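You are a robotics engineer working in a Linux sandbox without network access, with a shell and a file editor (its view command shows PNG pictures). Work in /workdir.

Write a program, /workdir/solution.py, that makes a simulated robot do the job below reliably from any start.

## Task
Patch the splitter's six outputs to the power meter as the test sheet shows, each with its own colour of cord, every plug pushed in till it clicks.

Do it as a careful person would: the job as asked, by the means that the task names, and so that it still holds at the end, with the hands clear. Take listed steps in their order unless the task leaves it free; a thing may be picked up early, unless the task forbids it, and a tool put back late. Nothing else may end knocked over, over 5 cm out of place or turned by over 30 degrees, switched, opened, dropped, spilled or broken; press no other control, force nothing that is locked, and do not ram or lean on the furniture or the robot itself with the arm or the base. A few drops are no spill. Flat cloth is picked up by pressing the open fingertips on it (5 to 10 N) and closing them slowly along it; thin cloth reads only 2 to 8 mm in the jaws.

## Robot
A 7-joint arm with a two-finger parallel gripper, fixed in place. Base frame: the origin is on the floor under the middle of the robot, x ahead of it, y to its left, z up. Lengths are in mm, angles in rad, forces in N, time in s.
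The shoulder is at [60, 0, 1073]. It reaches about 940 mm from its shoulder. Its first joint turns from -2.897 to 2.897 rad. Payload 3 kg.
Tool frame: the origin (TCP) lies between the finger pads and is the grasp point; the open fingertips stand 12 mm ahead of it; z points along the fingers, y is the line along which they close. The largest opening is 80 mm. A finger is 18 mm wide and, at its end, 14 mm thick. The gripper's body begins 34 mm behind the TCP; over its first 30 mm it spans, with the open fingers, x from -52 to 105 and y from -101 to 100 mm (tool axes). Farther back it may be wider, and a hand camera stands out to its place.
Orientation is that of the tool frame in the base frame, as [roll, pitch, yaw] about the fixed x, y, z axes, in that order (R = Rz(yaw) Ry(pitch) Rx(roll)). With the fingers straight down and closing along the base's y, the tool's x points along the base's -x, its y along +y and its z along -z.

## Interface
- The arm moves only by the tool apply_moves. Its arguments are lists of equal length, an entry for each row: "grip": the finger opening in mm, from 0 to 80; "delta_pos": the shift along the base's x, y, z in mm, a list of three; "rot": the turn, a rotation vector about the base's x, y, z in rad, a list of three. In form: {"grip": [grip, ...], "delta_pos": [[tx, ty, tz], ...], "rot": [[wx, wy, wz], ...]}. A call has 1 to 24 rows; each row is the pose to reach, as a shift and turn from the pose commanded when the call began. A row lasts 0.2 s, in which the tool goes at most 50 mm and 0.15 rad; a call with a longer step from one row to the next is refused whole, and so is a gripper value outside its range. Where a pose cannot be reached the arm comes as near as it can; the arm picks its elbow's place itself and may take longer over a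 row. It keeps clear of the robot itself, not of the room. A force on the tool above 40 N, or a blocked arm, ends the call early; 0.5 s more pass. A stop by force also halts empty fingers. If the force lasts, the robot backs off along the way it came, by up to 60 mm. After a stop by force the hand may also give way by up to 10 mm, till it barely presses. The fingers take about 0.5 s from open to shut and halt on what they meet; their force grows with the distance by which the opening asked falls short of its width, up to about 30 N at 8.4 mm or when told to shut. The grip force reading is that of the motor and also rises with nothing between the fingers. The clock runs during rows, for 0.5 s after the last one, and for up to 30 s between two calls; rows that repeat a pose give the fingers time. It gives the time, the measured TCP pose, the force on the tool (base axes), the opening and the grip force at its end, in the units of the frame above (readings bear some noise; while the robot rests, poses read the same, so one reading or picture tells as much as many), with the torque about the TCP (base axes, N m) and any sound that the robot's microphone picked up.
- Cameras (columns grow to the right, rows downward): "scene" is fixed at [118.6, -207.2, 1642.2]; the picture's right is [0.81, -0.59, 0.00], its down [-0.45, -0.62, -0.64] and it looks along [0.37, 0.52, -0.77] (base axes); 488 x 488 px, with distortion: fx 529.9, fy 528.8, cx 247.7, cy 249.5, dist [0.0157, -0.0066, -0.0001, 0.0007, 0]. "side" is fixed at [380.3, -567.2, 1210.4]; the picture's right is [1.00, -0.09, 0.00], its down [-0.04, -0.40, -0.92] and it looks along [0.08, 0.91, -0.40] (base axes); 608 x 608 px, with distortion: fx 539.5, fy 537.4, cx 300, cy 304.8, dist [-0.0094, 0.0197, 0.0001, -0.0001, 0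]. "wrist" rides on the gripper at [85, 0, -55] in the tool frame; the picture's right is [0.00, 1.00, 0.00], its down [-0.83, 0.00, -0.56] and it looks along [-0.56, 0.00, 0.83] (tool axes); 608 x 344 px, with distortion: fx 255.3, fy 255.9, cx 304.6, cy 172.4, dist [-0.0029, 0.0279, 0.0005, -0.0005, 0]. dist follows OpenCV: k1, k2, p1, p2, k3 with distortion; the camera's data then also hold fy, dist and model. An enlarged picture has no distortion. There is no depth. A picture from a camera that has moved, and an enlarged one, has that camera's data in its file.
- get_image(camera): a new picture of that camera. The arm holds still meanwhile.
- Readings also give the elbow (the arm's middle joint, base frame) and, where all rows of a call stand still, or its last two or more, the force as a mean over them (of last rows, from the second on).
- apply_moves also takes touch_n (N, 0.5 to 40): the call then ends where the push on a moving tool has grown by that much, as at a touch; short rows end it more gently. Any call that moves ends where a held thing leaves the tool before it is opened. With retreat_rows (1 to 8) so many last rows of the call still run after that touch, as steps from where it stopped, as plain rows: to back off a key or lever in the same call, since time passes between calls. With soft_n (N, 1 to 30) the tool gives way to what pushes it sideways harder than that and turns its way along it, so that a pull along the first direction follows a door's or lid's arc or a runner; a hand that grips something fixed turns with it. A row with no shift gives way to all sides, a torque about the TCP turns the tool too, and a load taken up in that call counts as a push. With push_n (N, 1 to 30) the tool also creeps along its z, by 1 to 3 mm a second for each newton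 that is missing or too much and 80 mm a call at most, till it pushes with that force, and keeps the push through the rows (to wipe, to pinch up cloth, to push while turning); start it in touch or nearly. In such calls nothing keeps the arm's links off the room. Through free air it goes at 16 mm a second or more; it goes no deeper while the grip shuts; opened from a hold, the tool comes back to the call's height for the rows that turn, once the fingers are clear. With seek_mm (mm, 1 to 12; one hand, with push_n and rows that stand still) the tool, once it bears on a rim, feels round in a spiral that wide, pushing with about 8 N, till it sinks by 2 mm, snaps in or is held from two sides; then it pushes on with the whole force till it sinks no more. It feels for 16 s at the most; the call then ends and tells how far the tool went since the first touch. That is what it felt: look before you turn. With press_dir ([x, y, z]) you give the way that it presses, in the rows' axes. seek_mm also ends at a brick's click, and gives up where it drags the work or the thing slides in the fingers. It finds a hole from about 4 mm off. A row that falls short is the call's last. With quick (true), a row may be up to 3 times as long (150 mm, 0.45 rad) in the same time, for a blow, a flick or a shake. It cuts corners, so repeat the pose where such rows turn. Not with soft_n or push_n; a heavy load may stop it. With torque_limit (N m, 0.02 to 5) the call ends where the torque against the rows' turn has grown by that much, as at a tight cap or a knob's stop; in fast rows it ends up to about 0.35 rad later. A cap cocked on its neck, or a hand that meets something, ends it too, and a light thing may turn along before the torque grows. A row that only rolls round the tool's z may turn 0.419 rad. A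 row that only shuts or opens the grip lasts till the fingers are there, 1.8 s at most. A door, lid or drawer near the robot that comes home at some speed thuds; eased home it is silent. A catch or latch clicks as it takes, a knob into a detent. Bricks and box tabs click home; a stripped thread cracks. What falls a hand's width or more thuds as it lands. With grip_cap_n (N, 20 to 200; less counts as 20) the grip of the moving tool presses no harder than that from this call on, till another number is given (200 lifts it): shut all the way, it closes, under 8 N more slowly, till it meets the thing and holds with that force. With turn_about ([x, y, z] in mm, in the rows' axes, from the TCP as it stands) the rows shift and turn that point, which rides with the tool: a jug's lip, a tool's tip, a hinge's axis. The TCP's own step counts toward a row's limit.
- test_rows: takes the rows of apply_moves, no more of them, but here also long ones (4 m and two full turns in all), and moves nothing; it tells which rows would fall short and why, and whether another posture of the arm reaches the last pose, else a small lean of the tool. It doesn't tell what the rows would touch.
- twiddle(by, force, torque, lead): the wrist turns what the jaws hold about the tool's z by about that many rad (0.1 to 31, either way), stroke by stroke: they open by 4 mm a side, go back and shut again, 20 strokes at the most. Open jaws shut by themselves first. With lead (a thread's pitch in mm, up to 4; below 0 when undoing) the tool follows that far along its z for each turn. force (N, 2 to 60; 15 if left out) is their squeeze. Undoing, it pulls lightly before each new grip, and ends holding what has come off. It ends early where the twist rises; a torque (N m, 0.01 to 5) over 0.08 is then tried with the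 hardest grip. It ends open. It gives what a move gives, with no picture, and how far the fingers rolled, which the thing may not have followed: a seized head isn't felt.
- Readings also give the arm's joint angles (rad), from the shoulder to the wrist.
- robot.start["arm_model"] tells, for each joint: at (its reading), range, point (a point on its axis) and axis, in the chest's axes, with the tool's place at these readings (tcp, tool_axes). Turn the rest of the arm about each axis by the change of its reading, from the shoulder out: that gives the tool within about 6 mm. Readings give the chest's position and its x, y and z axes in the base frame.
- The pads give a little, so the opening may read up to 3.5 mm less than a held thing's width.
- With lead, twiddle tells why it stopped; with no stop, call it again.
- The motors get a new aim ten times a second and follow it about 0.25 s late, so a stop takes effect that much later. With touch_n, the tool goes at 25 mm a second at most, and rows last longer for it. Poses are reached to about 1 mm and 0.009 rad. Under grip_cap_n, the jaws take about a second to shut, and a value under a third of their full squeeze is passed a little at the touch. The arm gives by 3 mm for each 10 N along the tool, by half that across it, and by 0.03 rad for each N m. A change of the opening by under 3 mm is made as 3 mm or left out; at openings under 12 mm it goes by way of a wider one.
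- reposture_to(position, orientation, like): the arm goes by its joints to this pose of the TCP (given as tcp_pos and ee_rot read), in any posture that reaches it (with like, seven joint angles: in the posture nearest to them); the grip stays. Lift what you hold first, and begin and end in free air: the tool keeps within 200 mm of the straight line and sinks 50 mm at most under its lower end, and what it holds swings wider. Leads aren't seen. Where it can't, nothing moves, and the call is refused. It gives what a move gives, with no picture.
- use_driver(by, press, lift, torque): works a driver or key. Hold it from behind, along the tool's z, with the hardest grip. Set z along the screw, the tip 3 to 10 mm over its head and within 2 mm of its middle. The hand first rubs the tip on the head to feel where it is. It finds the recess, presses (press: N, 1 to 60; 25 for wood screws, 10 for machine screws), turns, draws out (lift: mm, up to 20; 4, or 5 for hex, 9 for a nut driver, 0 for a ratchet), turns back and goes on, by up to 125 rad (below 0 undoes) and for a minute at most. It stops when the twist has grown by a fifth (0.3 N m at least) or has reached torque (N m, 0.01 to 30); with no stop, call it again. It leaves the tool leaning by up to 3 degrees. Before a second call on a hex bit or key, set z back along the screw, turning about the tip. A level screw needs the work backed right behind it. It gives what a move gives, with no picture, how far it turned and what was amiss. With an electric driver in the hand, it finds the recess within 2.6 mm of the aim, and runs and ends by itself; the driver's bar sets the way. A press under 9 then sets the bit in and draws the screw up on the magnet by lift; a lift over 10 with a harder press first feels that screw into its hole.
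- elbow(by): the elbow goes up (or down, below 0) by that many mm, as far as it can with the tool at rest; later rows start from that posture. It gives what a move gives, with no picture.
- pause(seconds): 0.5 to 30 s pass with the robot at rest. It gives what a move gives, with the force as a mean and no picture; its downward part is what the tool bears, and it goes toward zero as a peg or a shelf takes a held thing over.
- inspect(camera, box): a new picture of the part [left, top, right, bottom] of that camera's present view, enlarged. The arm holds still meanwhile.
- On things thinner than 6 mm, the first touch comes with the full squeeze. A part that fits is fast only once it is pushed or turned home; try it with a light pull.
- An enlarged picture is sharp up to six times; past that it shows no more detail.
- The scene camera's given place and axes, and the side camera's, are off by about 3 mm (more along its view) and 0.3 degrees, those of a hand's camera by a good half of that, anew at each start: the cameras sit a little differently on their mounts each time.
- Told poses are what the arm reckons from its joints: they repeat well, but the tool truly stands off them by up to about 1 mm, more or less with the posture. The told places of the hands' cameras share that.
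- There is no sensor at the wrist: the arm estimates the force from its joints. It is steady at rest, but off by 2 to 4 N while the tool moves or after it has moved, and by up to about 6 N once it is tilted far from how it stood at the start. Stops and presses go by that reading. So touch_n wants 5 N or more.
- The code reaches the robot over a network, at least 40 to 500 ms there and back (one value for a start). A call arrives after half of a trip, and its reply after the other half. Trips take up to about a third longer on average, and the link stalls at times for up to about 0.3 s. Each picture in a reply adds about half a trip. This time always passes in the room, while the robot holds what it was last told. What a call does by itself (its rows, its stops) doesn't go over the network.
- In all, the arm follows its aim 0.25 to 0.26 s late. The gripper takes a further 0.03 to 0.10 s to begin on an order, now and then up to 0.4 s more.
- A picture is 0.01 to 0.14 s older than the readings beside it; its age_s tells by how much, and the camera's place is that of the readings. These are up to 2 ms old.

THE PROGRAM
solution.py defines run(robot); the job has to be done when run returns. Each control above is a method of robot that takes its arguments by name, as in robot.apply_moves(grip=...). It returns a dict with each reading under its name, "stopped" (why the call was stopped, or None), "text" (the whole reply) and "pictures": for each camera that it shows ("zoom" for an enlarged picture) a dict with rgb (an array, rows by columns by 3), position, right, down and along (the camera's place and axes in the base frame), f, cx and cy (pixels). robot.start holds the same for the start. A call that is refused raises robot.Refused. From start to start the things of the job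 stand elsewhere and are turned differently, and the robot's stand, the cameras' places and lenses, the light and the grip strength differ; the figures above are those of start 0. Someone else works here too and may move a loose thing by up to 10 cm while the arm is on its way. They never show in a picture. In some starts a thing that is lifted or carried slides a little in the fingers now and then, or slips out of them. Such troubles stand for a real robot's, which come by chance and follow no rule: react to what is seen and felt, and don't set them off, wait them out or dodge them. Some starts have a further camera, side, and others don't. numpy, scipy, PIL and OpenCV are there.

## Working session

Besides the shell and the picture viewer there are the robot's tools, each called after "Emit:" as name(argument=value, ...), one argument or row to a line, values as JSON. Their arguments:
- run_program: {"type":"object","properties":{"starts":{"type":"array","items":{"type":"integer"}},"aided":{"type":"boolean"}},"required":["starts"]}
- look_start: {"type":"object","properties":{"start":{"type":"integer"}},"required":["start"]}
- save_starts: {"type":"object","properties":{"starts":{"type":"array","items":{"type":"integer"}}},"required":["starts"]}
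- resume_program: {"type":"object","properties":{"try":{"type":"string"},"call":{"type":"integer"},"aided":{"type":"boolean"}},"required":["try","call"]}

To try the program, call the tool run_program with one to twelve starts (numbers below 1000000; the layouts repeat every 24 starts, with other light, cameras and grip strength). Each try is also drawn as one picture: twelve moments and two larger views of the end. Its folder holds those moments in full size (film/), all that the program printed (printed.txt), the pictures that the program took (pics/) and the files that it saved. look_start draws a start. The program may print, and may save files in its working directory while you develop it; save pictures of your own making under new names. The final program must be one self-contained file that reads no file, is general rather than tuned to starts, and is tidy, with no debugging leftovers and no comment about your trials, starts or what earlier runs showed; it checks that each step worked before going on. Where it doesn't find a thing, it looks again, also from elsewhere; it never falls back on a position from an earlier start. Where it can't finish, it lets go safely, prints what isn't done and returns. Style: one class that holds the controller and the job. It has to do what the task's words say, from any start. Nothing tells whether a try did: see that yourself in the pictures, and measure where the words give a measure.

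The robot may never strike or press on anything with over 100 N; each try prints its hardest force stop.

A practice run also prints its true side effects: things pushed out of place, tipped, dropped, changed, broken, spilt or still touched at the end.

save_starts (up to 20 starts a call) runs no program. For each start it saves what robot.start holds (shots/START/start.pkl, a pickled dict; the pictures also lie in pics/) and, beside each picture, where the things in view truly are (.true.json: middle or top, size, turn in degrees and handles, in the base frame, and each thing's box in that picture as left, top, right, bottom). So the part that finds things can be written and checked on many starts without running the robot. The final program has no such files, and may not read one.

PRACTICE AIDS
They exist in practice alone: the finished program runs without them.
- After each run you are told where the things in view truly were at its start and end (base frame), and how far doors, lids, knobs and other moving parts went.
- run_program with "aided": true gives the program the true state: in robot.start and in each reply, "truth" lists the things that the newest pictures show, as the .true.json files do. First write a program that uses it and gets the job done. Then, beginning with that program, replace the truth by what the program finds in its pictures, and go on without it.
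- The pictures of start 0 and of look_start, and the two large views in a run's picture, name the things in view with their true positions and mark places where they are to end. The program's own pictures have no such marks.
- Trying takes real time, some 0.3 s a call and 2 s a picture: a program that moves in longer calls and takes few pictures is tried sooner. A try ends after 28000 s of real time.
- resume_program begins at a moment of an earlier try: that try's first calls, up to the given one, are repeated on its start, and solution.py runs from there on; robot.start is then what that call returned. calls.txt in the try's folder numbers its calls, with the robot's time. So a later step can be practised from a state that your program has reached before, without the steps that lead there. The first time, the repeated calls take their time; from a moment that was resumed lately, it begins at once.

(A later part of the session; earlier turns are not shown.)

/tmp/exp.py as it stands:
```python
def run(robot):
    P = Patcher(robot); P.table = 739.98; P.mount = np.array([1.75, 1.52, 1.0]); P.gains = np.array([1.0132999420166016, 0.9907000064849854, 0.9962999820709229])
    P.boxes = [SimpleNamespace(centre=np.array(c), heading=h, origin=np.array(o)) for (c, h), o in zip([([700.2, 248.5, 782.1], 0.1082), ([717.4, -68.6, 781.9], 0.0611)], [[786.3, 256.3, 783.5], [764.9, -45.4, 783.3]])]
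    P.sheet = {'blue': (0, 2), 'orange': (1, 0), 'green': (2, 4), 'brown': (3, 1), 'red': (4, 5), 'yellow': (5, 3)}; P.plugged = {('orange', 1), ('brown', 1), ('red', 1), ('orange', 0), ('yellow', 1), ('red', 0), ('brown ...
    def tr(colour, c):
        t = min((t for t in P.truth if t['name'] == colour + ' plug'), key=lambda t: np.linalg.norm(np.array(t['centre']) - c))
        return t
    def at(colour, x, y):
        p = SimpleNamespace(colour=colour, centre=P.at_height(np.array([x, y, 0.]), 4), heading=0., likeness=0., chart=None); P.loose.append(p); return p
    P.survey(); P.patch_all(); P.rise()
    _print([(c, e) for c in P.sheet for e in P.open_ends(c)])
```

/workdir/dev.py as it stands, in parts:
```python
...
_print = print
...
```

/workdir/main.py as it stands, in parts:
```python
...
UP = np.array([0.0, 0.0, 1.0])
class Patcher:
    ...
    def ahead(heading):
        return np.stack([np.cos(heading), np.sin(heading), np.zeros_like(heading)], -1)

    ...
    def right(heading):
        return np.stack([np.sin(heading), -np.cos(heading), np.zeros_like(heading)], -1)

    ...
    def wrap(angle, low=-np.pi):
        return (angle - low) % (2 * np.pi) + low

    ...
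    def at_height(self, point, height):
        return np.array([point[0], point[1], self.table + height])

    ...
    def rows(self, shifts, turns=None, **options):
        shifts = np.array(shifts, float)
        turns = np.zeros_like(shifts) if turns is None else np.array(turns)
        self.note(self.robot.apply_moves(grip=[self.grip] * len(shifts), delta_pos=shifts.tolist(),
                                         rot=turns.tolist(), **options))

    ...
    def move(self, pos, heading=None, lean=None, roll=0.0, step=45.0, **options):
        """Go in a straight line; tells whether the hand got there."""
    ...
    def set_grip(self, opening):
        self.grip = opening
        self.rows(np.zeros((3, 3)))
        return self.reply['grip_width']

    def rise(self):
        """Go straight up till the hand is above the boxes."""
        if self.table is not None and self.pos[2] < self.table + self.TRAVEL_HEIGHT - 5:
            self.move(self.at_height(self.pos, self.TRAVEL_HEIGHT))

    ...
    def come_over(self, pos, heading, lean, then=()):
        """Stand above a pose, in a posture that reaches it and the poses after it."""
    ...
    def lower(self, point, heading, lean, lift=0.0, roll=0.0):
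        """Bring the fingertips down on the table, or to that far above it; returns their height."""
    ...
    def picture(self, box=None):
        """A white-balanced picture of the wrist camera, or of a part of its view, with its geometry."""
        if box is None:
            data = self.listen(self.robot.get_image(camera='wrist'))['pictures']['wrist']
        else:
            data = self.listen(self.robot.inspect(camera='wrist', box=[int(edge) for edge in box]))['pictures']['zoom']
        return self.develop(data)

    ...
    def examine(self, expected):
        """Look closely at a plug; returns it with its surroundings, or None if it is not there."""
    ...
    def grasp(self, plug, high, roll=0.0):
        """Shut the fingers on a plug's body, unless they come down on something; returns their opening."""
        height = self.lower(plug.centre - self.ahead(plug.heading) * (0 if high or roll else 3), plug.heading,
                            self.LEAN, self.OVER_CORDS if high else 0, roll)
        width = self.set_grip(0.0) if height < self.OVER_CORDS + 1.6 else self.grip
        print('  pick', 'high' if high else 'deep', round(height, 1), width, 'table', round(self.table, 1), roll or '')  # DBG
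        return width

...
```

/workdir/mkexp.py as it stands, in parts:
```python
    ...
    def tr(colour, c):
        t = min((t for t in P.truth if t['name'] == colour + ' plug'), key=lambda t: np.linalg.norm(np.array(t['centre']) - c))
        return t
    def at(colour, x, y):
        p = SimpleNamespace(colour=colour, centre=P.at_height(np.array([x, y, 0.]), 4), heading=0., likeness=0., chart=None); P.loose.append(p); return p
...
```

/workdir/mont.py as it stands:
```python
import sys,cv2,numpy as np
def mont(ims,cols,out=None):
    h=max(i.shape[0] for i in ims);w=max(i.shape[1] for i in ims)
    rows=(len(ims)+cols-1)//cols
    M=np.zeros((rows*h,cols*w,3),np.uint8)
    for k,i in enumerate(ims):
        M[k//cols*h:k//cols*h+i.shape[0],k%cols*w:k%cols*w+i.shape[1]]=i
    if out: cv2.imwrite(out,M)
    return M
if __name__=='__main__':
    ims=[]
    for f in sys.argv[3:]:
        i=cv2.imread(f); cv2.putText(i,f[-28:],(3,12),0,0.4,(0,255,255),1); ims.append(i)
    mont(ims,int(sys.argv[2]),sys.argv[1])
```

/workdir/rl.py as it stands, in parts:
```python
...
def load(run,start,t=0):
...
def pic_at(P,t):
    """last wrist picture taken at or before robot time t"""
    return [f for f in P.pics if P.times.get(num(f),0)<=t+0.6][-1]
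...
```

Emit:
run_program(
  starts=[97,98,100,102,105,107,110,115,116,117,118,119],
  aided=true,
)

```text
start 97: the program ran to its end; ended at 969 s after 496 calls; force stops 0; side effects: none; picture: runs/065_start97/film.png
truly, at the start (base frame, mm): blue patch cord middle [486.0, 446.0, 742.0]; blue plug middle [472.0, 744.0, 744.0], turned 3.0 degrees; blue plug middle [504.0, 149.0, 744.0], turned -177.0 degrees; orange patch cord middle [358.0, 189.0, 742.0]; orange plug middle [350.0, 488.0, 744.0], turned 1.0 degrees; orange plug middle [362.0, -109.0, 744.0], turned -179.0 degrees; green patch cord middle [451.0, 318.0, 742.0]; green plug middle [488.0, 612.0, 745.0], turned -12.0 degrees; green plug middle [405.0, 24.0, 744.0], turned 172.0 degrees; brown patch cord middle [443.0, 275.0, 742.0]; brown plug middle [392.0, 565.0, 744.0], turned 10.0 degrees; brown plug middle [496.0, -17.0, 744.0], turned -169.0 degrees; red patch cord middle [494.0, 382.0, 742.0]; red plug middle [539.0, 675.0, 744.0], turned -8.0 degrees; red plug middle [454.0, 89.0, 745.0], turned 172.0 degrees; yellow patch cord middle [310.0, 280.0, 742.0]
truly, at the end (base frame, mm): blue patch cord middle [425.0, 379.0, 752.0]; blue plug middle [539.0, 564.0, 782.0], turned -91.0 degrees; blue plug middle [534.0, 190.0, 782.0], turned -87.0 degrees; orange patch cord middle [403.0, 354.0, 755.0]; orange plug middle [538.0, 526.0, 782.0], turned -91.0 degrees; orange plug middle [529.0, 266.0, 782.0], turned -87.0 degrees; green patch cord middle [415.0, 312.0, 755.0]; green plug middle [537.0, 488.0, 782.0], turned -91.0 degrees; green plug middle [536.0, 114.0, 782.0], turned -88.0 degrees; brown patch cord middle [400.0, 307.0, 757.0]; brown plug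 middle [537.0, 450.0, 782.0], turned -91.0 degrees; brown plug middle [531.0, 228.0, 782.0], turned -87.0 degrees; red patch cord middle [436.0, 281.0, 754.0]; red plug middle [536.0, 412.0, 782.0], turned -92.0 degrees; red plug middle [538.0, 76.0, 782.0], turned -87.0 degrees; yellow patch cord middle [389.0, 272.0, 756.0]
all twelve plugs are seated
time 968

start 98: the program ran to its end; ended at 951 s after 530 calls; force stops 0; side effects: none; picture: runs/065_start98/film.png
truly, at the start (base frame, mm): blue patch cord middle [622.0, 192.0, 742.0]; blue plug middle [666.0, 487.0, 744.0], turned -8.0 degrees; blue plug middle [579.0, -104.0, 744.0], turned 172.0 degrees; orange patch cord middle [442.0, 110.0, 742.0]; orange plug middle [443.0, 408.0, 744.0], turned 0.0 degrees; orange plug middle [442.0, -188.0, 744.0], turned 180.0 degrees; green patch cord middle [630.0, 170.0, 742.0]; green plug middle [619.0, 465.0, 744.0], turned 1.0 degrees; green plug middle [635.0, -126.0, 744.0], turned -178.0 degrees; brown patch cord middle [538.0, 182.0, 742.0]; brown plug middle [560.0, 480.0, 744.0], turned -4.0 degrees; brown plug middle [517.0, -115.0, 744.0], turned 176.0 degrees; red patch cord middle [696.0, 57.0, 742.0]; red plug middle [660.0, 353.0, 744.0], turned 6.0 degrees; red plug middle [735.0, -239.0, 744.0], turned -173.0 degrees; yellow patch cord middle [470.0, 73.0, 742.0]
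truly, at the end (base frame, mm): blue patch cord middle [586.0, 146.0, 754.0]; blue plug middle [674.0, 341.0, 782.0], turned -84.0 degrees; blue plug middle [708.0, -55.0, 782.0], turned -83.0 degrees; orange patch cord middle [550.0, 136.0, 756.0]; orange plug middle [678.0, 303.0, 783.0], turned -84.0 degrees; orange plug middle [698.0, 20.0, 782.0], turned -82.0 degrees; green patch cord middle [593.0, 42.0, 751.0]; green plug middle [683.0, 265.0, 782.0], turned -83.0 degrees; green plug middle [718.0, -131.0, 782.0], turned -82.0 degrees; brown patch cord middle [580.0, 128.0, 754.0]; brown plug middle [686.0, 227.0, 782.0], turned -84.0 degrees; brown plug middle [703.0, -17.0, 782.0], turned -83.0 degrees; red patch cord middle [598.0, 20.0, 752.0]; red plug middle [691.0, 190.0, 782.0], turned -84.0 degrees; red plug middle [723.0, -168.0, 782.0], turned -83.0 degrees; yellow patch cord middle [561.0, 38.0, 755.0]
all twelve plugs are seated
time 951

start 100: the program ran to its end; ended at 1075 s after 489 calls; force stops 2, the hardest at 40 N; side effects: none; picture: runs/065_start100/film.png
truly, at the start (base frame, mm): blue patch cord middle [430.0, 370.0, 742.0]; blue plug middle [418.0, 668.0, 744.0], turned 2.0 degrees; blue plug middle [442.0, 72.0, 744.0], turned -178.0 degrees; orange patch cord middle [328.0, 275.0, 742.0]; orange plug middle [313.0, 573.0, 744.0], turned 3.0 degrees; orange plug middle [344.0, -23.0, 744.0], turned -177.0 degrees; green patch cord middle [559.0, 355.0, 742.0]; green plug middle [602.0, 650.0, 744.0], turned -8.0 degrees; green plug middle [514.0, 60.0, 744.0], turned 173.0 degrees; brown patch cord middle [401.0, 265.0, 742.0]; brown plug middle [360.0, 560.0, 744.0], turned 8.0 degrees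; brown plug middle [441.0, -31.0, 744.0], turned -172.0 degrees; red patch cord middle [518.0, 209.0, 742.0]; red plug middle [480.0, 505.0, 744.0], turned 8.0 degrees; red plug middle [563.0, -86.0, 744.0], turned -172.0 degrees; yellow patch cord middle [352.0, 394.0, 742.0]
truly, at the end (base frame, mm): blue patch cord middle [448.0, 368.0, 753.0]; blue plug middle [578.0, 552.0, 782.0], turned -94.0 degrees; blue plug middle [558.0, 187.0, 782.0], turned -93.0 degrees; orange patch cord middle [480.0, 376.0, 762.0]; orange plug middle [574.0, 514.0, 782.0], turned -94.0 degrees; orange plug middle [561.0, 262.0, 782.0], turned -91.0 degrees; green patch cord middle [446.0, 313.0, 755.0]; green plug middle [572.0, 476.0, 782.0], turned -93.0 degrees; green plug middle [555.0, 111.0, 782.0], turned -92.0 degrees; brown patch cord middle [423.0, 300.0, 756.0]; brown plug middle [570.0, 438.0, 782.0], turned -93.0 degrees; brown plug middle [559.0, 225.0, 782.0], turned -92.0 degrees; red patch cord middle [436.0, 240.0, 756.0]; red plug middle [567.0, 401.0, 782.0], turned -94.0 degrees; red plug middle [554.0, 73.0, 782.0], turned -92.0 degrees; yellow patch cord middle [415.0, 280.0, 756.0]
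all twelve plugs are seated
time 1074

start 102: the program ran to its end; ended at 880 s after 410 calls; force stops 1, the hardest at 40 N; side effects: none; picture: runs/065_start102/film.png
truly, at the start (base frame, mm): blue patch cord middle [579.0, -79.0, 742.0]; blue plug middle [788.0, 129.0, 745.0], turned -45.0 degrees; blue plug middle [368.0, -286.0, 744.0], turned 127.0 degrees; orange patch cord middle [417.0, -76.0, 742.0]; orange plug middle [639.0, 124.0, 744.0], turned -48.0 degrees; orange plug middle [196.0, -276.0, 744.0], turned 132.0 degrees; green patch cord middle [693.0, -93.0, 742.0]; green plug middle [907.0, 114.0, 744.0], turned -46.0 degrees; green plug middle [478.0, -300.0, 744.0], turned 134.0 degrees; brown patch cord middle [465.0, -122.0, 743.0]; brown plug middle [673.0, 89.0, 744.0], turned -42.0 degrees; brown plug middle [285.0, -357.0, 744.0], turned 139.0 degrees; red patch cord middle [520.0, -136.0, 742.0]; red plug middle [761.0, 38.0, 744.0], turned -55.0 degrees; red plug middle [277.0, -307.0, 744.0], turned 128.0 degrees; yellow patch cord middle [634.0, 6.0, 742.0]
truly, at the end (base frame, mm): blue patch cord middle [583.0, -59.0, 752.0]; blue plug middle [794.0, -27.0, 782.0], turned -133.0 degrees; blue plug middle [543.0, -271.0, 782.0], turned -142.0 degrees; orange patch cord middle [569.0, -52.0, 755.0]; orange plug middle [768.0, -55.0, 782.0], turned -132.0 degrees; orange plug middle [604.0, -226.0, 782.0], turned -143.0 degrees; green patch cord middle [575.0, -123.0, 753.0]; green plug middle [743.0, -83.0, 782.0], turned -134.0 degrees; green plug middle [482.0, -316.0, 782.0], turned -143.0 degrees; brown patch cord middle [524.0, -125.0, 755.0]; brown plug middle [716.0, -111.0, 782.0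], turned -133.0 degrees; brown plug middle [573.0, -249.0, 782.0], turned -143.0 degrees; red patch cord middle [516.0, -129.0, 753.0]; red plug middle [690.0, -138.0, 782.0], turned -134.0 degrees; red plug middle [452.0, -340.0, 782.0], turned -143.0 degrees; yellow patch cord middle [565.0, -96.0, 757.0]
all twelve plugs are seated
time 879

start 105: the program ran to its end; ended at 916 s after 472 calls; force stops 0; side effects: none; picture: runs/065_start105/film.png
truly, at the start (base frame, mm): blue patch cord middle [385.0, 372.0, 743.0]; blue plug middle [231.0, 625.0, 744.0], turned 34.0 degrees; blue plug middle [540.0, 118.0, 744.0], turned -148.0 degrees; orange patch cord middle [423.0, 386.0, 742.0]; orange plug middle [195.0, 577.0, 744.0], turned 49.0 degrees; orange plug middle [654.0, 199.0, 744.0], turned -130.0 degrees; green patch cord middle [402.0, 566.0, 742.0]; green plug middle [197.0, 783.0, 744.0], turned 43.0 degrees; green plug middle [606.0, 348.0, 744.0], turned -137.0 degrees; brown patch cord middle [334.0, 494.0, 742.0]; brown plug middle [120.0, 701.0, 745.0], turned 45.0 degrees; brown plug middle [549.0, 289.0, 745.0], turned -134.0 degrees; red patch cord middle [484.0, 455.0, 742.0]; red plug middle [278.0, 671.0, 744.0], turned 44.0 degrees; red plug middle [690.0, 239.0, 744.0], turned -136.0 degrees; yellow patch cord middle [262.0, 527.0, 742.0]
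truly, at the end (base frame, mm): blue patch cord middle [322.0, 504.0, 755.0]; blue plug middle [269.0, 727.0, 782.0], turned -46.0 degrees; blue plug middle [525.0, 462.0, 782.0], turned -49.0 degrees; orange patch cord middle [312.0, 492.0, 755.0]; orange plug middle [295.0, 699.0, 782.0], turned -46.0 degrees; orange plug middle [476.0, 520.0, 782.0], turned -49.0 degrees; green patch cord middle [361.0, 453.0, 753.0]; green plug middle [322.0, 672.0, 782.0], turned -46.0 degrees; green plug middle [575.0, 405.0, 782.0], turned -49.0 degrees; brown patch cord middle [330.0, 453.0, 754.0]; brown plug middle [348.0, 644.0, 782.0], turned -45.0 degrees; brown plug middle [499.0, 491.0, 782.0], turned -49.0 degrees; red patch cord middle [382.0, 417.0, 754.0]; red plug middle [375.0, 617.0, 782.0], turned -47.0 degrees; red plug middle [599.0, 376.0, 782.0], turned -49.0 degrees; yellow patch cord middle [349.0, 441.0, 756.0]
all twelve plugs are seated
time 915

start 107: the program ran to its end; ended at 833 s after 402 calls; force stops 0; side effects: none; picture: runs/065_start107/film.png
truly, at the start (base frame, mm): blue patch cord middle [684.0, -138.0, 742.0]; blue plug middle [894.0, 73.0, 744.0], turned -45.0 degrees; blue plug middle [477.0, -353.0, 744.0], turned 137.0 degrees; orange patch cord middle [527.0, -75.0, 742.0]; orange plug middle [746.0, 120.0, 744.0], turned -44.0 degrees; orange plug middle [322.0, -287.0, 744.0], turned 133.0 degrees; green patch cord middle [697.0, -246.0, 742.0]; green plug middle [917.0, -45.0, 744.0], turned -48.0 degrees; green plug middle [476.0, -446.0, 744.0], turned 132.0 degrees; brown patch cord middle [542.0, -256.0, 742.0]; brown plug middle [726.0, -21.0, 744.0], turned -38.0 degrees; brown plug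 middle [361.0, -492.0, 744.0], turned 142.0 degrees; red patch cord middle [549.0, -322.0, 742.0]; red plug middle [790.0, -146.0, 744.0], turned -55.0 degrees; red plug middle [305.0, -492.0, 744.0], turned 126.0 degrees; yellow patch cord middle [516.0, -126.0, 742.0]
truly, at the end (base frame, mm): blue patch cord middle [672.0, -139.0, 753.0]; blue plug middle [888.0, -117.0, 782.0], turned -133.0 degrees; blue plug middle [636.0, -354.0, 782.0], turned -143.0 degrees; orange patch cord middle [662.0, -141.0, 756.0]; orange plug middle [862.0, -144.0, 782.0], turned -133.0 degrees; orange plug middle [696.0, -307.0, 782.0], turned -142.0 degrees; green patch cord middle [643.0, -185.0, 754.0]; green plug middle [836.0, -172.0, 782.0], turned -134.0 degrees; green plug middle [576.0, -400.0, 782.0], turned -142.0 degrees; brown patch cord middle [613.0, -201.0, 755.0]; brown plug middle [809.0, -199.0, 782.0], turned -133.0 degrees; brown plug middle [667.0, -331.0, 782.0], turned -142.0 degrees; red patch cord middle [559.0, -256.0, 755.0]; red plug middle [783.0, -227.0, 782.0], turned -133.0 degrees; red plug middle [546.0, -424.0, 783.0], turned -143.0 degrees; yellow patch cord middle [588.0, -200.0, 754.0]
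all twelve plugs are seated
time 832

start 110: the program ran to its end; ended at 1174 s after 567 calls; force stops 2, the hardest at 40 N; side effects: none; picture: runs/065_start110/film.png
truly, at the start (base frame, mm): blue patch cord middle [430.0, -461.0, 742.0]; blue plug middle [727.0, -483.0, 744.0], turned -94.0 degrees; blue plug middle [132.0, -439.0, 744.0], turned 86.0 degrees; orange patch cord middle [377.0, -343.0, 742.0]; orange plug middle [675.0, -342.0, 744.0], turned -90.0 degrees; orange plug middle [79.0, -344.0, 744.0], turned 90.0 degrees; green patch cord middle [323.0, -612.0, 742.0]; green plug middle [618.0, -569.0, 744.0], turned -82.0 degrees; green plug middle [28.0, -656.0, 744.0], turned 98.0 degrees; brown patch cord middle [291.0, -386.0, 742.0]; brown plug middle [586.0, -426.0, 744.0], turned -97.0 degrees; brown plug middle [-5.0, -359.0, 744.0], turned 84.0 degrees; red patch cord middle [249.0, -505.0, 742.0]; red plug middle [547.0, -499.0, 744.0], turned -89.0 degrees; red plug middle [-49.0, -512.0, 744.0], turned 91.0 degrees; yellow patch cord middle [280.0, -402.0, 742.0]
truly, at the end (base frame, mm): blue patch cord middle [425.0, -485.0, 754.0]; blue plug middle [613.0, -611.0, 782.0], turned -180.0 degrees; blue plug middle [233.0, -601.0, 782.0], turned -174.0 degrees; orange patch cord middle [435.0, -465.0, 755.0]; orange plug middle [575.0, -611.0, 782.0], turned -180.0 degrees; orange plug middle [308.0, -593.0, 782.0], turned -173.0 degrees; green patch cord middle [335.0, -556.0, 753.0]; green plug middle [537.0, -613.0, 782.0], turned -180.0 degrees; green plug middle [157.0, -611.0, 782.0], turned -173.0 degrees; brown patch cord middle [423.0, -470.0, 756.0]; brown plug middle [499.0, -612.0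, 782.0], turned 179.0 degrees; brown plug middle [271.0, -597.0, 782.0], turned -173.0 degrees; red patch cord middle [284.0, -488.0, 753.0]; red plug middle [461.0, -612.0, 782.0], turned -180.0 degrees; red plug middle [120.0, -615.0, 782.0], turned -174.0 degrees; yellow patch cord middle [322.0, -467.0, 755.0]
all twelve plugs are seated
time 1173

start 115: the program ran to its end; ended at 954 s after 553 calls; force stops 1, the hardest at 40 N; side effects: none; picture: runs/065_start115/film.png
truly, at the start (base frame, mm): blue patch cord middle [435.0, 374.0, 742.0]; blue plug middle [421.0, 669.0, 744.0], turned 3.0 degrees; blue plug middle [449.0, 79.0, 744.0], turned -177.0 degrees; orange patch cord middle [332.0, 343.0, 742.0]; orange plug middle [351.0, 641.0, 744.0], turned -4.0 degrees; orange plug middle [313.0, 46.0, 744.0], turned 176.0 degrees; green patch cord middle [482.0, 370.0, 742.0]; green plug middle [455.0, 664.0, 744.0], turned 2.0 degrees; green plug middle [519.0, 76.0, 744.0], turned -174.0 degrees; brown patch cord middle [458.0, 213.0, 742.0]; brown plug middle [441.0, 510.0, 744.0], turned 1.0 degrees; brown plug middle [471.0, -84.0, 744.0], turned -177.0 degrees; red patch cord middle [466.0, 284.0, 743.0]; red plug middle [487.0, 577.0, 744.0], turned -4.0 degrees; red plug middle [455.0, -12.0, 744.0], turned -180.0 degrees; yellow patch cord middle [445.0, 366.0, 743.0]
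truly, at the end (base frame, mm): blue patch cord middle [433.0, 370.0, 755.0]; blue plug middle [550.0, 557.0, 782.0], turned -86.0 degrees; blue plug middle [570.0, 193.0, 782.0], turned -89.0 degrees; orange patch cord middle [416.0, 382.0, 756.0]; orange plug middle [554.0, 519.0, 783.0], turned -85.0 degrees; orange plug middle [567.0, 269.0, 783.0], turned -88.0 degrees; green patch cord middle [453.0, 308.0, 754.0]; green plug middle [556.0, 481.0, 782.0], turned -86.0 degrees; green plug middle [572.0, 117.0, 782.0], turned -88.0 degrees; brown patch cord middle [450.0, 269.0, 758.0]; brown plug middle [559.0, 443.0, 782.0], turned -85.0 degrees; brown plug middle [570.0, 231.0, 782.0], turned -88.0 degrees; red patch cord middle [447.0, 257.0, 754.0]; red plug middle [563.0, 406.0, 782.0], turned -86.0 degrees; red plug middle [573.0, 79.0, 782.0], turned -89.0 degrees; yellow patch cord middle [452.0, 319.0, 759.0]
all twelve plugs are seated
time 954

start 116: the program ran to its end; ended at 1021 s after 559 calls; force stops 1, the hardest at 40 N; side effects: none; picture: runs/065_start116/film.png
truly, at the start (base frame, mm): blue patch cord middle [422.0, 450.0, 742.0]; blue plug middle [221.0, 671.0, 744.0], turned 43.0 degrees; blue plug middle [622.0, 229.0, 744.0], turned -138.0 degrees; orange patch cord middle [350.0, 404.0, 742.0]; orange plug middle [166.0, 636.0, 744.0], turned 39.0 degrees; orange plug middle [534.0, 176.0, 744.0], turned -135.0 degrees; green patch cord middle [497.0, 552.0, 742.0]; green plug middle [329.0, 798.0, 744.0], turned 34.0 degrees; green plug middle [667.0, 307.0, 747.0], turned -145.0 degrees; brown patch cord middle [439.0, 300.0, 742.0]; brown plug middle [195.0, 471.0, 744.0], turned 55.0 degrees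; brown plug middle [684.0, 129.0, 744.0], turned -125.0 degrees; red patch cord middle [565.0, 386.0, 742.0]; red plug middle [329.0, 568.0, 744.0], turned 51.0 degrees; red plug middle [803.0, 207.0, 744.0], turned -127.0 degrees; yellow patch cord middle [338.0, 503.0, 742.0]
truly, at the end (base frame, mm): blue patch cord middle [409.0, 475.0, 757.0]; blue plug middle [374.0, 712.0, 782.0], turned -55.0 degrees; blue plug middle [618.0, 395.0, 782.0], turned -49.0 degrees; orange patch cord middle [365.0, 504.0, 752.0]; orange plug middle [396.0, 681.0, 782.0], turned -55.0 degrees; orange plug middle [569.0, 452.0, 782.0], turned -49.0 degrees; green patch cord middle [448.0, 428.0, 754.0]; green plug middle [416.0, 649.0, 782.0], turned -55.0 degrees; green plug middle [668.0, 338.0, 782.0], turned -49.0 degrees; brown patch cord middle [410.0, 422.0, 755.0]; brown plug middle [439.0, 618.0, 782.0], turned -55.0 degrees; brown plug middle [593.0, 423.0, 782.0], turned -49.0 degrees; red patch cord middle [491.0, 362.0, 754.0]; red plug middle [460.0, 586.0, 782.0], turned -55.0 degrees; red plug middle [694.0, 309.0, 782.0], turned -49.0 degrees; yellow patch cord middle [437.0, 440.0, 756.0]
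all twelve plugs are seated
time 1021

start 117: the program ran to its end; ended at 844 s after 487 calls; force stops 1, the hardest at 40 N; side effects: none; picture: runs/065_start117/film.png
truly, at the start (base frame, mm): blue patch cord middle [525.0, 427.0, 742.0]; blue plug middle [497.0, 723.0, 744.0], turned 5.0 degrees; blue plug middle [554.0, 131.0, 744.0], turned -174.0 degrees; orange patch cord middle [409.0, 187.0, 742.0]; orange plug middle [393.0, 480.0, 744.0], turned 3.0 degrees; orange plug middle [425.0, -107.0, 744.0], turned -176.0 degrees; green patch cord middle [543.0, 411.0, 742.0]; green plug middle [546.0, 696.0, 744.0], turned -3.0 degrees; green plug middle [524.0, 131.0, 744.0], turned -170.0 degrees; brown patch cord middle [403.0, 254.0, 742.0]; brown plug middle [413.0, 550.0, 744.0], turned 0.0 degrees; brown plug middle [411.0, -38.0, 744.0], turned -171.0 degrees; red patch cord middle [495.0, 291.0, 742.0]; red plug middle [518.0, 585.0, 745.0], turned -9.0 degrees; red plug middle [489.0, -6.0, 744.0], turned 178.0 degrees; yellow patch cord middle [354.0, 365.0, 742.0]
truly, at the end (base frame, mm): blue patch cord middle [453.0, 373.0, 754.0]; blue plug middle [558.0, 573.0, 782.0], turned -78.0 degrees; blue plug middle [604.0, 207.0, 782.0], turned -91.0 degrees; orange patch cord middle [471.0, 342.0, 757.0]; orange plug middle [565.0, 536.0, 782.0], turned -78.0 degrees; orange plug middle [603.0, 282.0, 782.0], turned -89.0 degrees; green patch cord middle [462.0, 318.0, 753.0]; green plug middle [572.0, 499.0, 782.0], turned -79.0 degrees; green plug middle [602.0, 131.0, 782.0], turned -90.0 degrees; brown patch cord middle [456.0, 303.0, 756.0]; brown plug middle [581.0, 461.0, 782.0], turned -78.0 degrees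; brown plug middle [603.0, 244.0, 782.0], turned -90.0 degrees; red patch cord middle [472.0, 288.0, 755.0]; red plug middle [587.0, 424.0, 782.0], turned -79.0 degrees; red plug middle [602.0, 93.0, 782.0], turned -91.0 degrees; yellow patch cord middle [451.0, 291.0, 756.0]
all twelve plugs are seated
time 844

start 118: the program ran to its end; ended at 1750 s after 925 calls; force stops 0; side effects: none; picture: runs/065_start118/film.png
truly, at the start (base frame, mm): blue patch cord middle [669.0, -48.0, 742.0]; blue plug middle [872.0, 169.0, 744.0], turned -43.0 degrees; blue plug middle [462.0, -262.0, 744.0], turned 136.0 degrees; orange patch cord middle [375.0, -96.0, 742.0]; orange plug middle [591.0, 110.0, 744.0], turned -46.0 degrees; orange plug middle [160.0, -302.0, 744.0], turned 134.0 degrees; green patch cord middle [619.0, -206.0, 742.0]; green plug middle [796.0, 34.0, 744.0], turned -36.0 degrees; green plug middle [442.0, -446.0, 744.0], turned 144.0 degrees; brown patch cord middle [637.0, -107.0, 742.0]; brown plug middle [800.0, 137.0, 744.0], turned -36.0 degrees; brown plug middle [453.0, -337.0, 744.0], turned 144.0 degrees; red patch cord middle [559.0, -116.0, 743.0]; red plug middle [768.0, 84.0, 746.0], turned -54.0 degrees; red plug middle [363.0, -336.0, 744.0], turned 135.0 degrees; yellow patch cord middle [639.0, -6.0, 742.0]
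truly, at the end (base frame, mm): blue patch cord middle [589.0, -59.0, 753.0]; blue plug middle [788.0, -4.0, 782.0], turned -130.0 degrees; blue plug middle [553.0, -291.0, 782.0], turned -129.0 degrees; orange patch cord middle [555.0, -105.0, 759.0]; orange plug middle [764.0, -34.0, 782.0], turned -129.0 degrees; orange plug middle [601.0, -232.0, 782.0], turned -128.0 degrees; green patch cord middle [505.0, -136.0, 751.0]; green plug middle [739.0, -62.0, 782.0], turned -130.0 degrees; green plug middle [432.0, -287.0, 745.0], turned -38.0 degrees; brown patch cord middle [565.0, -85.0, 755.0]; brown plug middle [715.0, -91.0, 782.0], turned -131.0 degrees; brown plug middle [577.0, -261.0, 782.0], turned -128.0 degrees; red patch cord middle [480.0, -170.0, 753.0]; red plug middle [690.0, -121.0, 782.0], turned -129.0 degrees; red plug middle [482.0, -380.0, 782.0], turned -129.0 degrees; yellow patch cord middle [566.0, -112.0, 756.0]
not done: the green plug at channel E
time 1750

start 119: the program ran to its end; ended at 1369 s after 649 calls; force stops 0; side effects: none; picture: runs/065_start119/film.png
truly, at the start (base frame, mm): blue patch cord middle [655.0, 47.0, 742.0]; blue plug middle [669.0, 343.0, 744.0], turned -3.0 degrees; blue plug middle [642.0, -250.0, 744.0], turned 179.0 degrees; orange patch cord middle [472.0, -20.0, 742.0]; orange plug middle [419.0, 272.0, 744.0], turned 11.0 degrees; orange plug middle [532.0, -307.0, 744.0], turned -164.0 degrees; green patch cord middle [646.0, 185.0, 743.0]; green plug middle [656.0, 481.0, 744.0], turned 0.0 degrees; green plug middle [653.0, -112.0, 744.0], turned 178.0 degrees; brown patch cord middle [537.0, 107.0, 742.0]; brown plug middle [525.0, 400.0, 744.0], turned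 -1.0 degrees; brown plug middle [639.0, -159.0, 747.0], turned -139.0 degrees; red patch cord middle [658.0, 32.0, 742.0]; red plug middle [619.0, 323.0, 744.0], turned 3.0 degrees; red plug middle [706.0, -260.0, 744.0], turned -171.0 degrees; yellow patch cord middle [495.0, 167.0, 742.0]
truly, at the end (base frame, mm): blue patch cord middle [577.0, 188.0, 752.0]; blue plug middle [696.0, 379.0, 782.0], turned -91.0 degrees; blue plug middle [685.0, 1.0, 782.0], turned -87.0 degrees; orange patch cord middle [550.0, 192.0, 754.0]; orange plug middle [694.0, 340.0, 782.0], turned -91.0 degrees; orange plug middle [682.0, 76.0, 782.0], turned -86.0 degrees; green patch cord middle [582.0, 113.0, 758.0]; green plug middle [695.0, 302.0, 782.0], turned -90.0 degrees; green plug middle [690.0, -75.0, 782.0], turned -87.0 degrees; brown patch cord middle [546.0, 158.0, 755.0]; brown plug middle [694.0, 264.0, 782.0], turned -91.0 degrees; brown plug middle [684.0, 39.0, 782.0], turned -87.0 degrees; red patch cord middle [581.0, 51.0, 753.0]; red plug middle [694.0, 226.0, 782.0], turned -91.0 degrees; red plug middle [694.0, -113.0, 782.0], turned -87.0 degrees; yellow patch cord middle [555.0, 116.0, 757.0]
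all twelve plugs are seated
time 1368
```

```bash
cd /workdir; W=230 ./L 065 118 | tail -48
```

```text
36 blu1 (462,-261,-133) .99 t0|rake d 55 c15 stroke 51|h1.4|
56 bro1 (452,-335,-126) .98 t0|rake d 55 c15 stroke 83|h0.9|
78 gre0 (796,34,53) .98 t0|drag h8.8|
97 gre0 (767,56,51) .99 t1|rake d 55 c15 stroke 86|h0.6|
119 gre1 (455,-426,-124) .98 t0|rake d 230 c90 stroke 220|h0.4|S0|
149 gre1 (455,-365,-82) .98 t1|R40 c33 -82 -84 cord|h0.4|w1.4|
175 yel0 (602,12,35) .84 t0 D X|phigh 4 0 |
196 gre0 (758,96,53) .99 t2|sweep d 0 c25 stroke 74|h5.2|
223 gre0 (766,88,45) .98 t3|rake d 45 c50 stroke 57|h0.2|S0|
248 blu1 (416,-218,-107) .99 t1 D|sweep d 0 c25 stroke 53|h4.5|
270 yel1 (391,-160,-102) .89 t0 D|phigh 3.7 8.1 |OK|
313 bro1 (401,-286,-113) .93 t1|drag h8.6|
340 blu1 (407,-214,-113) .99 t2 D X|phigh 4 8.1 |failed, arrived True None 8.1 [-0.4 -0.2 1.4]|rm -39.2 25.1 moved 2.6|
388 blu1 (466,-223,-43) .99 t4 D|pdeep 0.2 8.2 |OK|T -17 [740, 751]|
430 gre1 (421,-285,-51) .98 t2 D|pdeep 0.1 7.3 |
449 bro1 (383,-280,-114) .92 t2 D|phigh 3.8 7.8 |OK|
492 ora0 (590,110,44) .98 t0 D|pdeep -0 8.1 |OK|S0|
536 red1 (358,-322,-104) .99 t0 D|pdeep 0.1 8.1 |OK|T 169 [739, 755]|
575 gre1 (474,-266,-125) .99 t3|drag h11.2|T -179 [740, 752]|
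594 gre1 (470,-264,-117) .98 t4|rake d -7 c78 stroke 59|h-0.1|T 180 [740, 749]|
615 gre1 (446,-247,-129) .96 t5|rake d 40 c84 stroke 45|h0.2|T 160 [740, 749]|
635 gre1 (434,-233,-128) .98 t6|R40 c83 -94 sk40 -129 cord|h-0.1|w1.2|
664 gre0 (745,102,34) .99 t4 D|phigh 3.7 7.8 |OK|
706 red0 (690,84,45) .99 t0|R-3 c50 45 lean 8 51 body|h4|w8.1|T -79 [740, 749]|
735 gre1 (392,-190,-138) .98 t7 D|R-3 c-80 -138 lean 8 -114 roll|h3.3|w7.2|tip None 50 7.2|pdeep -0 7.2 -0.24434609527920614|
794 red0 (613,117,76) .99 t1 D|pdeep 0.3 8.1 |OK|
845 bro0 (762,132,13) .99 t0 D|sweep d 0 c25 stroke 76|h0|
868 bro0 (761,132,13) .99 t1 D|phigh 3.3 7.8 |insert 0 -0.6 z 0.2|insert 0 -0.4 z -0.1|rm -39.7 17 moved 2.5|check 0 [(inf, 'brown', 0)]|the brown plug at output 4 was pressed home|
939 blu0 (817,141,28) .98 t0 D|pdeep -0.1 8.1 |OK|
981 ora1 (240,-235,-144) .97 t0 D|pdeep -0.2 8.1 |OK|
1030 yel0 (727,184,46) .98 t1 D|pdeep 0.3 8.1 |OK|T 139 [740, 749]|
1082 gre1 (320,-334,-117) .97 t8 D|R-3 c-31 -117 lean 8 -129 roll|h3.7|w7.2|tip None -49 7.2|pdeep -0.5 7.2 0.24434609527920614|T 147 [740, 749]|
1136 gre1 (320,-359,-130) .97 t9 D|R-3 c2 -130 lean 8 -129 roll|h4.5|w7.2|tip None -50 7.2|pdeep -0.6 7.2 0.24434609527920614|T 168 [740, 749]|
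1192 gre1 (285,-328,-138) .97 t10 D|R-3 c40 -138 -129 body|h3.4|w7.2|T 170 [740, 749]|
1219 gre1 (313,-348,-129) .98 t11 D|R-3 c11 -129 lean 8 -129 roll|h3.1|w7.2|tip None 50 7.2|pdeep 7.3 18 -0.24434609527920614|T 53 [740, 749]|
1272 gre1 (342,-390,-125) .97 t12 D|pdeep 0.2 7.3 |T 42 [740, 749]|
1293 gre1 (341,-389,-124) .97 t13 D|R-3 c79 -124 -129 body|h3.9|w7|T 154 [740, 749]|
1321 gre1 (320,-359,-129) .98 t14 D|R-3 c65 51 sk-180 lean 8 51 roll|h3.5|w7.2|tip None -50 7.2|pdeep -0.6 7.2 -0.24434609527920614|T 169 [740, 749]|
1375 gre1 (305,-336,-120) .97 t15 D|R-3 c97 60 sk-180 lean 8 51 roll|h4|w7.2|tip None 33 7.2|pdeep -0.6 7 0.24434609527920614|T 142 [740, 749]|
1429 gre1 (320,-360,-130) .98 t16 D|R65 c104 -94 -84 cord|h0.2|w1.6|T -157 [740, 749]|
1455 gre1 (328,-327,-110) .97 t17 D|R-3 c117 -110 -114 body|h3.3|w7.2|T -54 [740, 749]|
1482 gre1 (298,-307,-115) .97 t18 D|R40 c124 -108 -114 cord|h-0.1|w1.4|T -39 [740, 749]|
1509 gre1 (318,-291,-106) .98 t19 D|R-3 c127 74 sk-180 lean 8 51 roll|h3.5|w7.2|tip None 50 7.2|pdeep -0.5 7.2 0.24434609527920614|T -177 [740, 749]|
1567 gre1 (283,-319,-137) .98 t20 D|R-3 c155 -137 -129 body|h4|w7.2|T 177 [740, 749]|
1594 gre1 (312,-338,-128) .98 t21 D|R-3 c159 -128 lean 8 -129 roll|h3.4|w7.2|tip None 50 7.2|pdeep -0.4 7.2 -0.24434609527920614|insert 0 0.3 z 0.1|insert 0 0.4 z 0.1|seek -0.6|@ 1708 LEFT|insert 0 8.5 z 3.8|failed, arrived True N
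1719 gre1 (498,-342,-36) .97 t23|R65 c176 2 sk20 -24 cord|h0|w1.3|rm -39.8 13.3 moved 2.9|rm -38.8 17.1 moved 2.4|not done: the green plug at channel E|time 1750
```

```bash
cd /workdir; python3 - <<'EOF'
import rl,cv2
from mont import mont
P=rl.load('065',118,1082)
ims=[]
for t in (149,175,430,735,1082,1219):
    f=rl.pic_at(P,t); i=cv2.imread(f); cv2.putText(i,str(t),(3,14),0,0.5,(0,0,255),1); ims.append(i)
mont(ims,2,'v/a.png')
EOF
```

```text
(no output)
```

View /workdir/v/a.png

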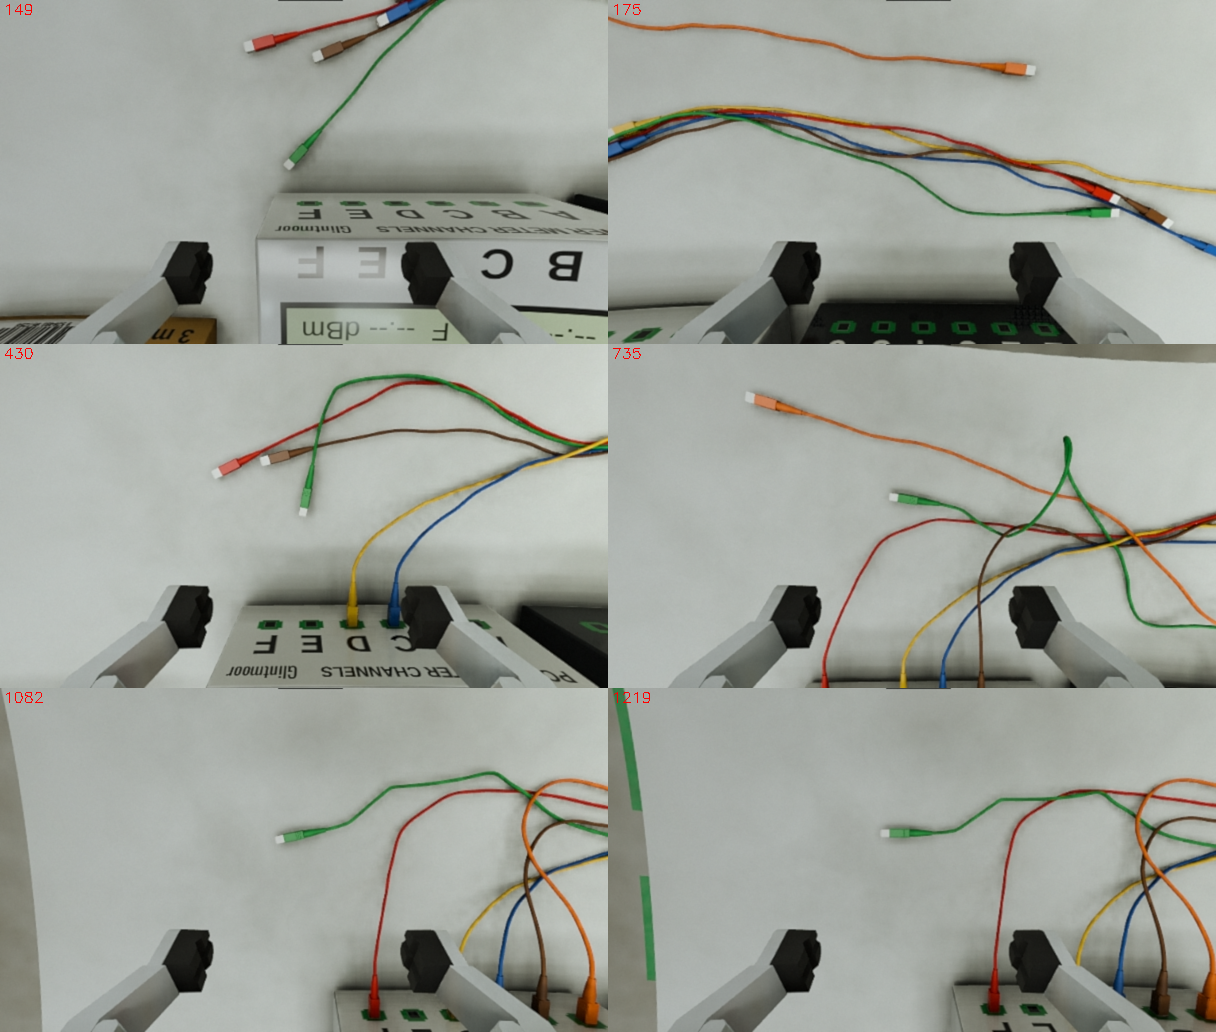

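```bash
cd /workdir; cat > x1.txt <<'EOF'
plug = at('green', 320, -334); out = []
def measure():
    global plug
    P.grip = 20.0; P.come_over(P.at_height(plug.centre, 15), plug.heading, P.LEAN)
    w = P.grasp(plug, False); P.set_grip(20.0); P.rise(); return w
def see():
    t = tr('green', plug.centre); return f"{t['foot_top_z']} {np.degrees(P.wrap(plug.heading - np.radians(t['yaw'] + 90))):.0f}"
for s in (5, 5, 8, -8, -8, 11, -11):
    plug = P.examine(plug); globals()['plug'] = plug
    piece = plug.cord[6]; R = P.right(piece.heading)
    start = P.at_height(piece.point - R * np.sign(s) * (7 + abs(s) / 4), 12)
    P.grip = 0.0; P.come_over(start, piece.heading, 0.0)
    h = P.lower(start - P.ahead(piece.heading) * 3, piece.heading, 0.0)
    n = abs(s) + 1
    P.rows(np.outer(np.arange(n), R * np.sign(s)) - UP * 1.3); f = P.force.round()
    P.move(P.pos + UP * 20); P.rise()
    plug = P.examine(plug); globals()['plug'] = plug
    out.append(f'\ns{s} h{h:.1f} f{f} {see()} w{measure()}')
_print(' '.join(out))
EOF
python3 mkexp.py 065 118 1082 x1.txt
```

```text
call 590
```

Emit:
resume_program(
  try="065_start118",
  call=590,
  aided=true,
)

```text
start 118: the program ran to its end; ended at 1375 s after 141 calls; force stops 0; side effects: none; picture: runs/066_start118/film.png
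truly, at the start (base frame, mm): blue patch cord middle [669.0, -48.0, 742.0]; blue plug middle [872.0, 169.0, 744.0], turned -43.0 degrees; blue plug middle [462.0, -262.0, 744.0], turned 136.0 degrees; orange patch cord middle [375.0, -96.0, 742.0]; orange plug middle [591.0, 110.0, 744.0], turned -46.0 degrees; orange plug middle [160.0, -302.0, 744.0], turned 134.0 degrees; green patch cord middle [619.0, -206.0, 742.0]; green plug middle [796.0, 34.0, 744.0], turned -36.0 degrees; green plug middle [442.0, -446.0, 744.0], turned 144.0 degrees; brown patch cord middle [637.0, -107.0, 742.0]; brown plug middle [800.0, 137.0, 744.0], turned -36.0 degrees; brown plug middle [453.0, -337.0, 744.0], turned 144.0 degrees; red patch cord middle [559.0, -116.0, 743.0]; red plug middle [768.0, 84.0, 746.0], turned -54.0 degrees; red plug middle [363.0, -336.0, 744.0], turned 135.0 degrees; yellow patch cord middle [639.0, -6.0, 742.0]
truly, at the end (base frame, mm): blue patch cord middle [588.0, -60.0, 753.0]; blue plug middle [788.0, -4.0, 782.0], turned -130.0 degrees; blue plug middle [553.0, -291.0, 782.0], turned -129.0 degrees; orange patch cord middle [555.0, -104.0, 759.0]; orange plug middle [764.0, -33.0, 782.0], turned -129.0 degrees; orange plug middle [601.0, -231.0, 782.0], turned -129.0 degrees; green patch cord middle [494.0, -133.0, 750.0]; green plug middle [739.0, -62.0, 782.0], turned -130.0 degrees; green plug middle [309.0, -331.0, 744.0], turned 20.0 degrees; brown patch cord middle [565.0, -85.0, 756.0]; brown plug middle [714.0, -91.0, 782.0], turned -130.0 degrees; brown plug middle [577.0, -261.0, 782.0], turned -128.0 degrees; red patch cord middle [478.0, -174.0, 753.0]; red plug middle [690.0, -121.0, 782.0], turned -129.0 degrees; red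 plug middle [482.0, -379.0, 782.0], turned -129.0 degrees; yellow patch cord middle [565.0, -113.0, 755.0]

s5 h4.3 f[2. 1. 3.] [740.0, 749.0] 131 w7.3 
s5 h3.6 f[2. 1. 6.] [740.0, 749.0] 131 w7.5 
s8 h3.6 f[2. 2. 6.] [740.0, 749.0] 131 w7.3 
s-8 h3.3 f[-1.  2.  4.] [740.0, 749.0] 124 w7.4 
s-8 h3.4 f[-2.  2.  4.] [740.0, 749.0] 114 w7.3 
s11 h3.0 f[3. 1. 7.] [740.0, 749.0] 126 w7.2 
s-11 h3.0 f[-1.  1.  3.] [740.0, 749.0] 123 w7.5
```

```bash
cd /workdir; cat > x1.txt <<'EOF'
plug = at('green', 320, -334); out = []; ims = []
def see():
    v = P.picture(); z = P.picture([244, 150, 364, 260]); ims.append(cv2.resize(z.rgb[..., ::-1], (200, 184)))
    t = tr('green', plug.centre); return f"|{t['foot_top_z'][1]:.0f} {t['yaw']:.0f} {(np.array(t['centre']) - plug.centre) @ R:.0f} f{P.force[2]:.0f}"
for s in (3, -3):
    plug = P.examine(plug); globals()['plug'] = plug
    piece = plug.cord[6]; R = P.right(piece.heading); globals()['R'] = R; H = piece.heading + np.pi
    start = P.at_height(piece.point - R * np.sign(s) * 10, 12)
    P.grip = 0.0; P.come_over(start, H, 0.0)
    h = P.lower(start - P.ahead(piece.heading) * 3, H, 0.0)
    out.append(f'\nh{h:.1f}'); P.rows([-UP * 1.5] * 2); out.append(see())
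    for k in range(4):
        P.rows(np.outer([1, 2, 3, 3], R * np.sign(s)), push_n=6, press_dir=[0, 0, -1]); out.append(see())
    P.move(P.pos + UP * 12); out.append(see()); P.rise()
cv2.imwrite('m.png', np.vstack([np.hstack(ims[:6]), np.hstack(ims[6:])]))
_print(' '.join(out))
EOF
python3 mkexp.py 065 118 1082 x1.txt
```

```text
call 590
```

Emit:
resume_program(
  try="065_start118",
  call=590,
  aided=true,
)

```text
start 118: the program ran to its end; ended at 1138 s after 56 calls; force stops 0; side effects: none; picture: runs/067_start118/film.png
truly, at the start (base frame, mm): blue patch cord middle [669.0, -48.0, 742.0]; blue plug middle [872.0, 169.0, 744.0], turned -43.0 degrees; blue plug middle [462.0, -262.0, 744.0], turned 136.0 degrees; orange patch cord middle [375.0, -96.0, 742.0]; orange plug middle [591.0, 110.0, 744.0], turned -46.0 degrees; orange plug middle [160.0, -302.0, 744.0], turned 134.0 degrees; green patch cord middle [619.0, -206.0, 742.0]; green plug middle [796.0, 34.0, 744.0], turned -36.0 degrees; green plug middle [442.0, -446.0, 744.0], turned 144.0 degrees; brown patch cord middle [637.0, -107.0, 742.0]; brown plug middle [800.0, 137.0, 744.0], turned -36.0 degrees; brown plug middle [453.0, -337.0, 744.0], turned 144.0 degrees; red patch cord middle [559.0, -116.0, 743.0]; red plug middle [768.0, 84.0, 746.0], turned -54.0 degrees; red plug middle [363.0, -336.0, 744.0], turned 135.0 degrees; yellow patch cord middle [639.0, -6.0, 742.0]
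truly, at the end (base frame, mm): blue patch cord middle [589.0, -60.0, 753.0]; blue plug middle [788.0, -4.0, 782.0], turned -130.0 degrees; blue plug middle [553.0, -291.0, 782.0], turned -129.0 degrees; orange patch cord middle [555.0, -104.0, 759.0]; orange plug middle [764.0, -33.0, 782.0], turned -130.0 degrees; orange plug middle [601.0, -231.0, 782.0], turned -129.0 degrees; green patch cord middle [496.0, -134.0, 750.0]; green plug middle [739.0, -62.0, 782.0], turned -130.0 degrees; green plug middle [318.0, -335.0, 744.0], turned 23.0 degrees; brown patch cord middle [565.0, -85.0, 756.0]; brown plug middle [714.0, -91.0, 782.0], turned -130.0 degrees; brown plug middle [577.0, -261.0, 782.0], turned -128.0 degrees; red patch cord middle [478.0, -174.0, 753.0]; red plug middle [690.0, -121.0, 782.0], turned -129.0 degrees; red plug middle [482.0, -379.0, 782.0], turned -129.0 degrees; yellow patch cord middle [565.0, -113.0, 755.0]
[ WARN:0@84.630] global loadsave.cpp:1063 imwrite_ Unsupported depth image for selected encoder is fallbacked to CV_8U.

h4.2 |752 61 -1 f6 |752 62 0 f6 |752 64 2 f6 |752 65 6 f6 |752 66 7 f6 |749 21 8 f-0 
h4.2 |752 61 -1 f8 |754 11 -3 f6 |755 -1 -5 f7 |755 -3 -7 f7 |755 -4 -10 f6 |749 -34 -9 f-0
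```

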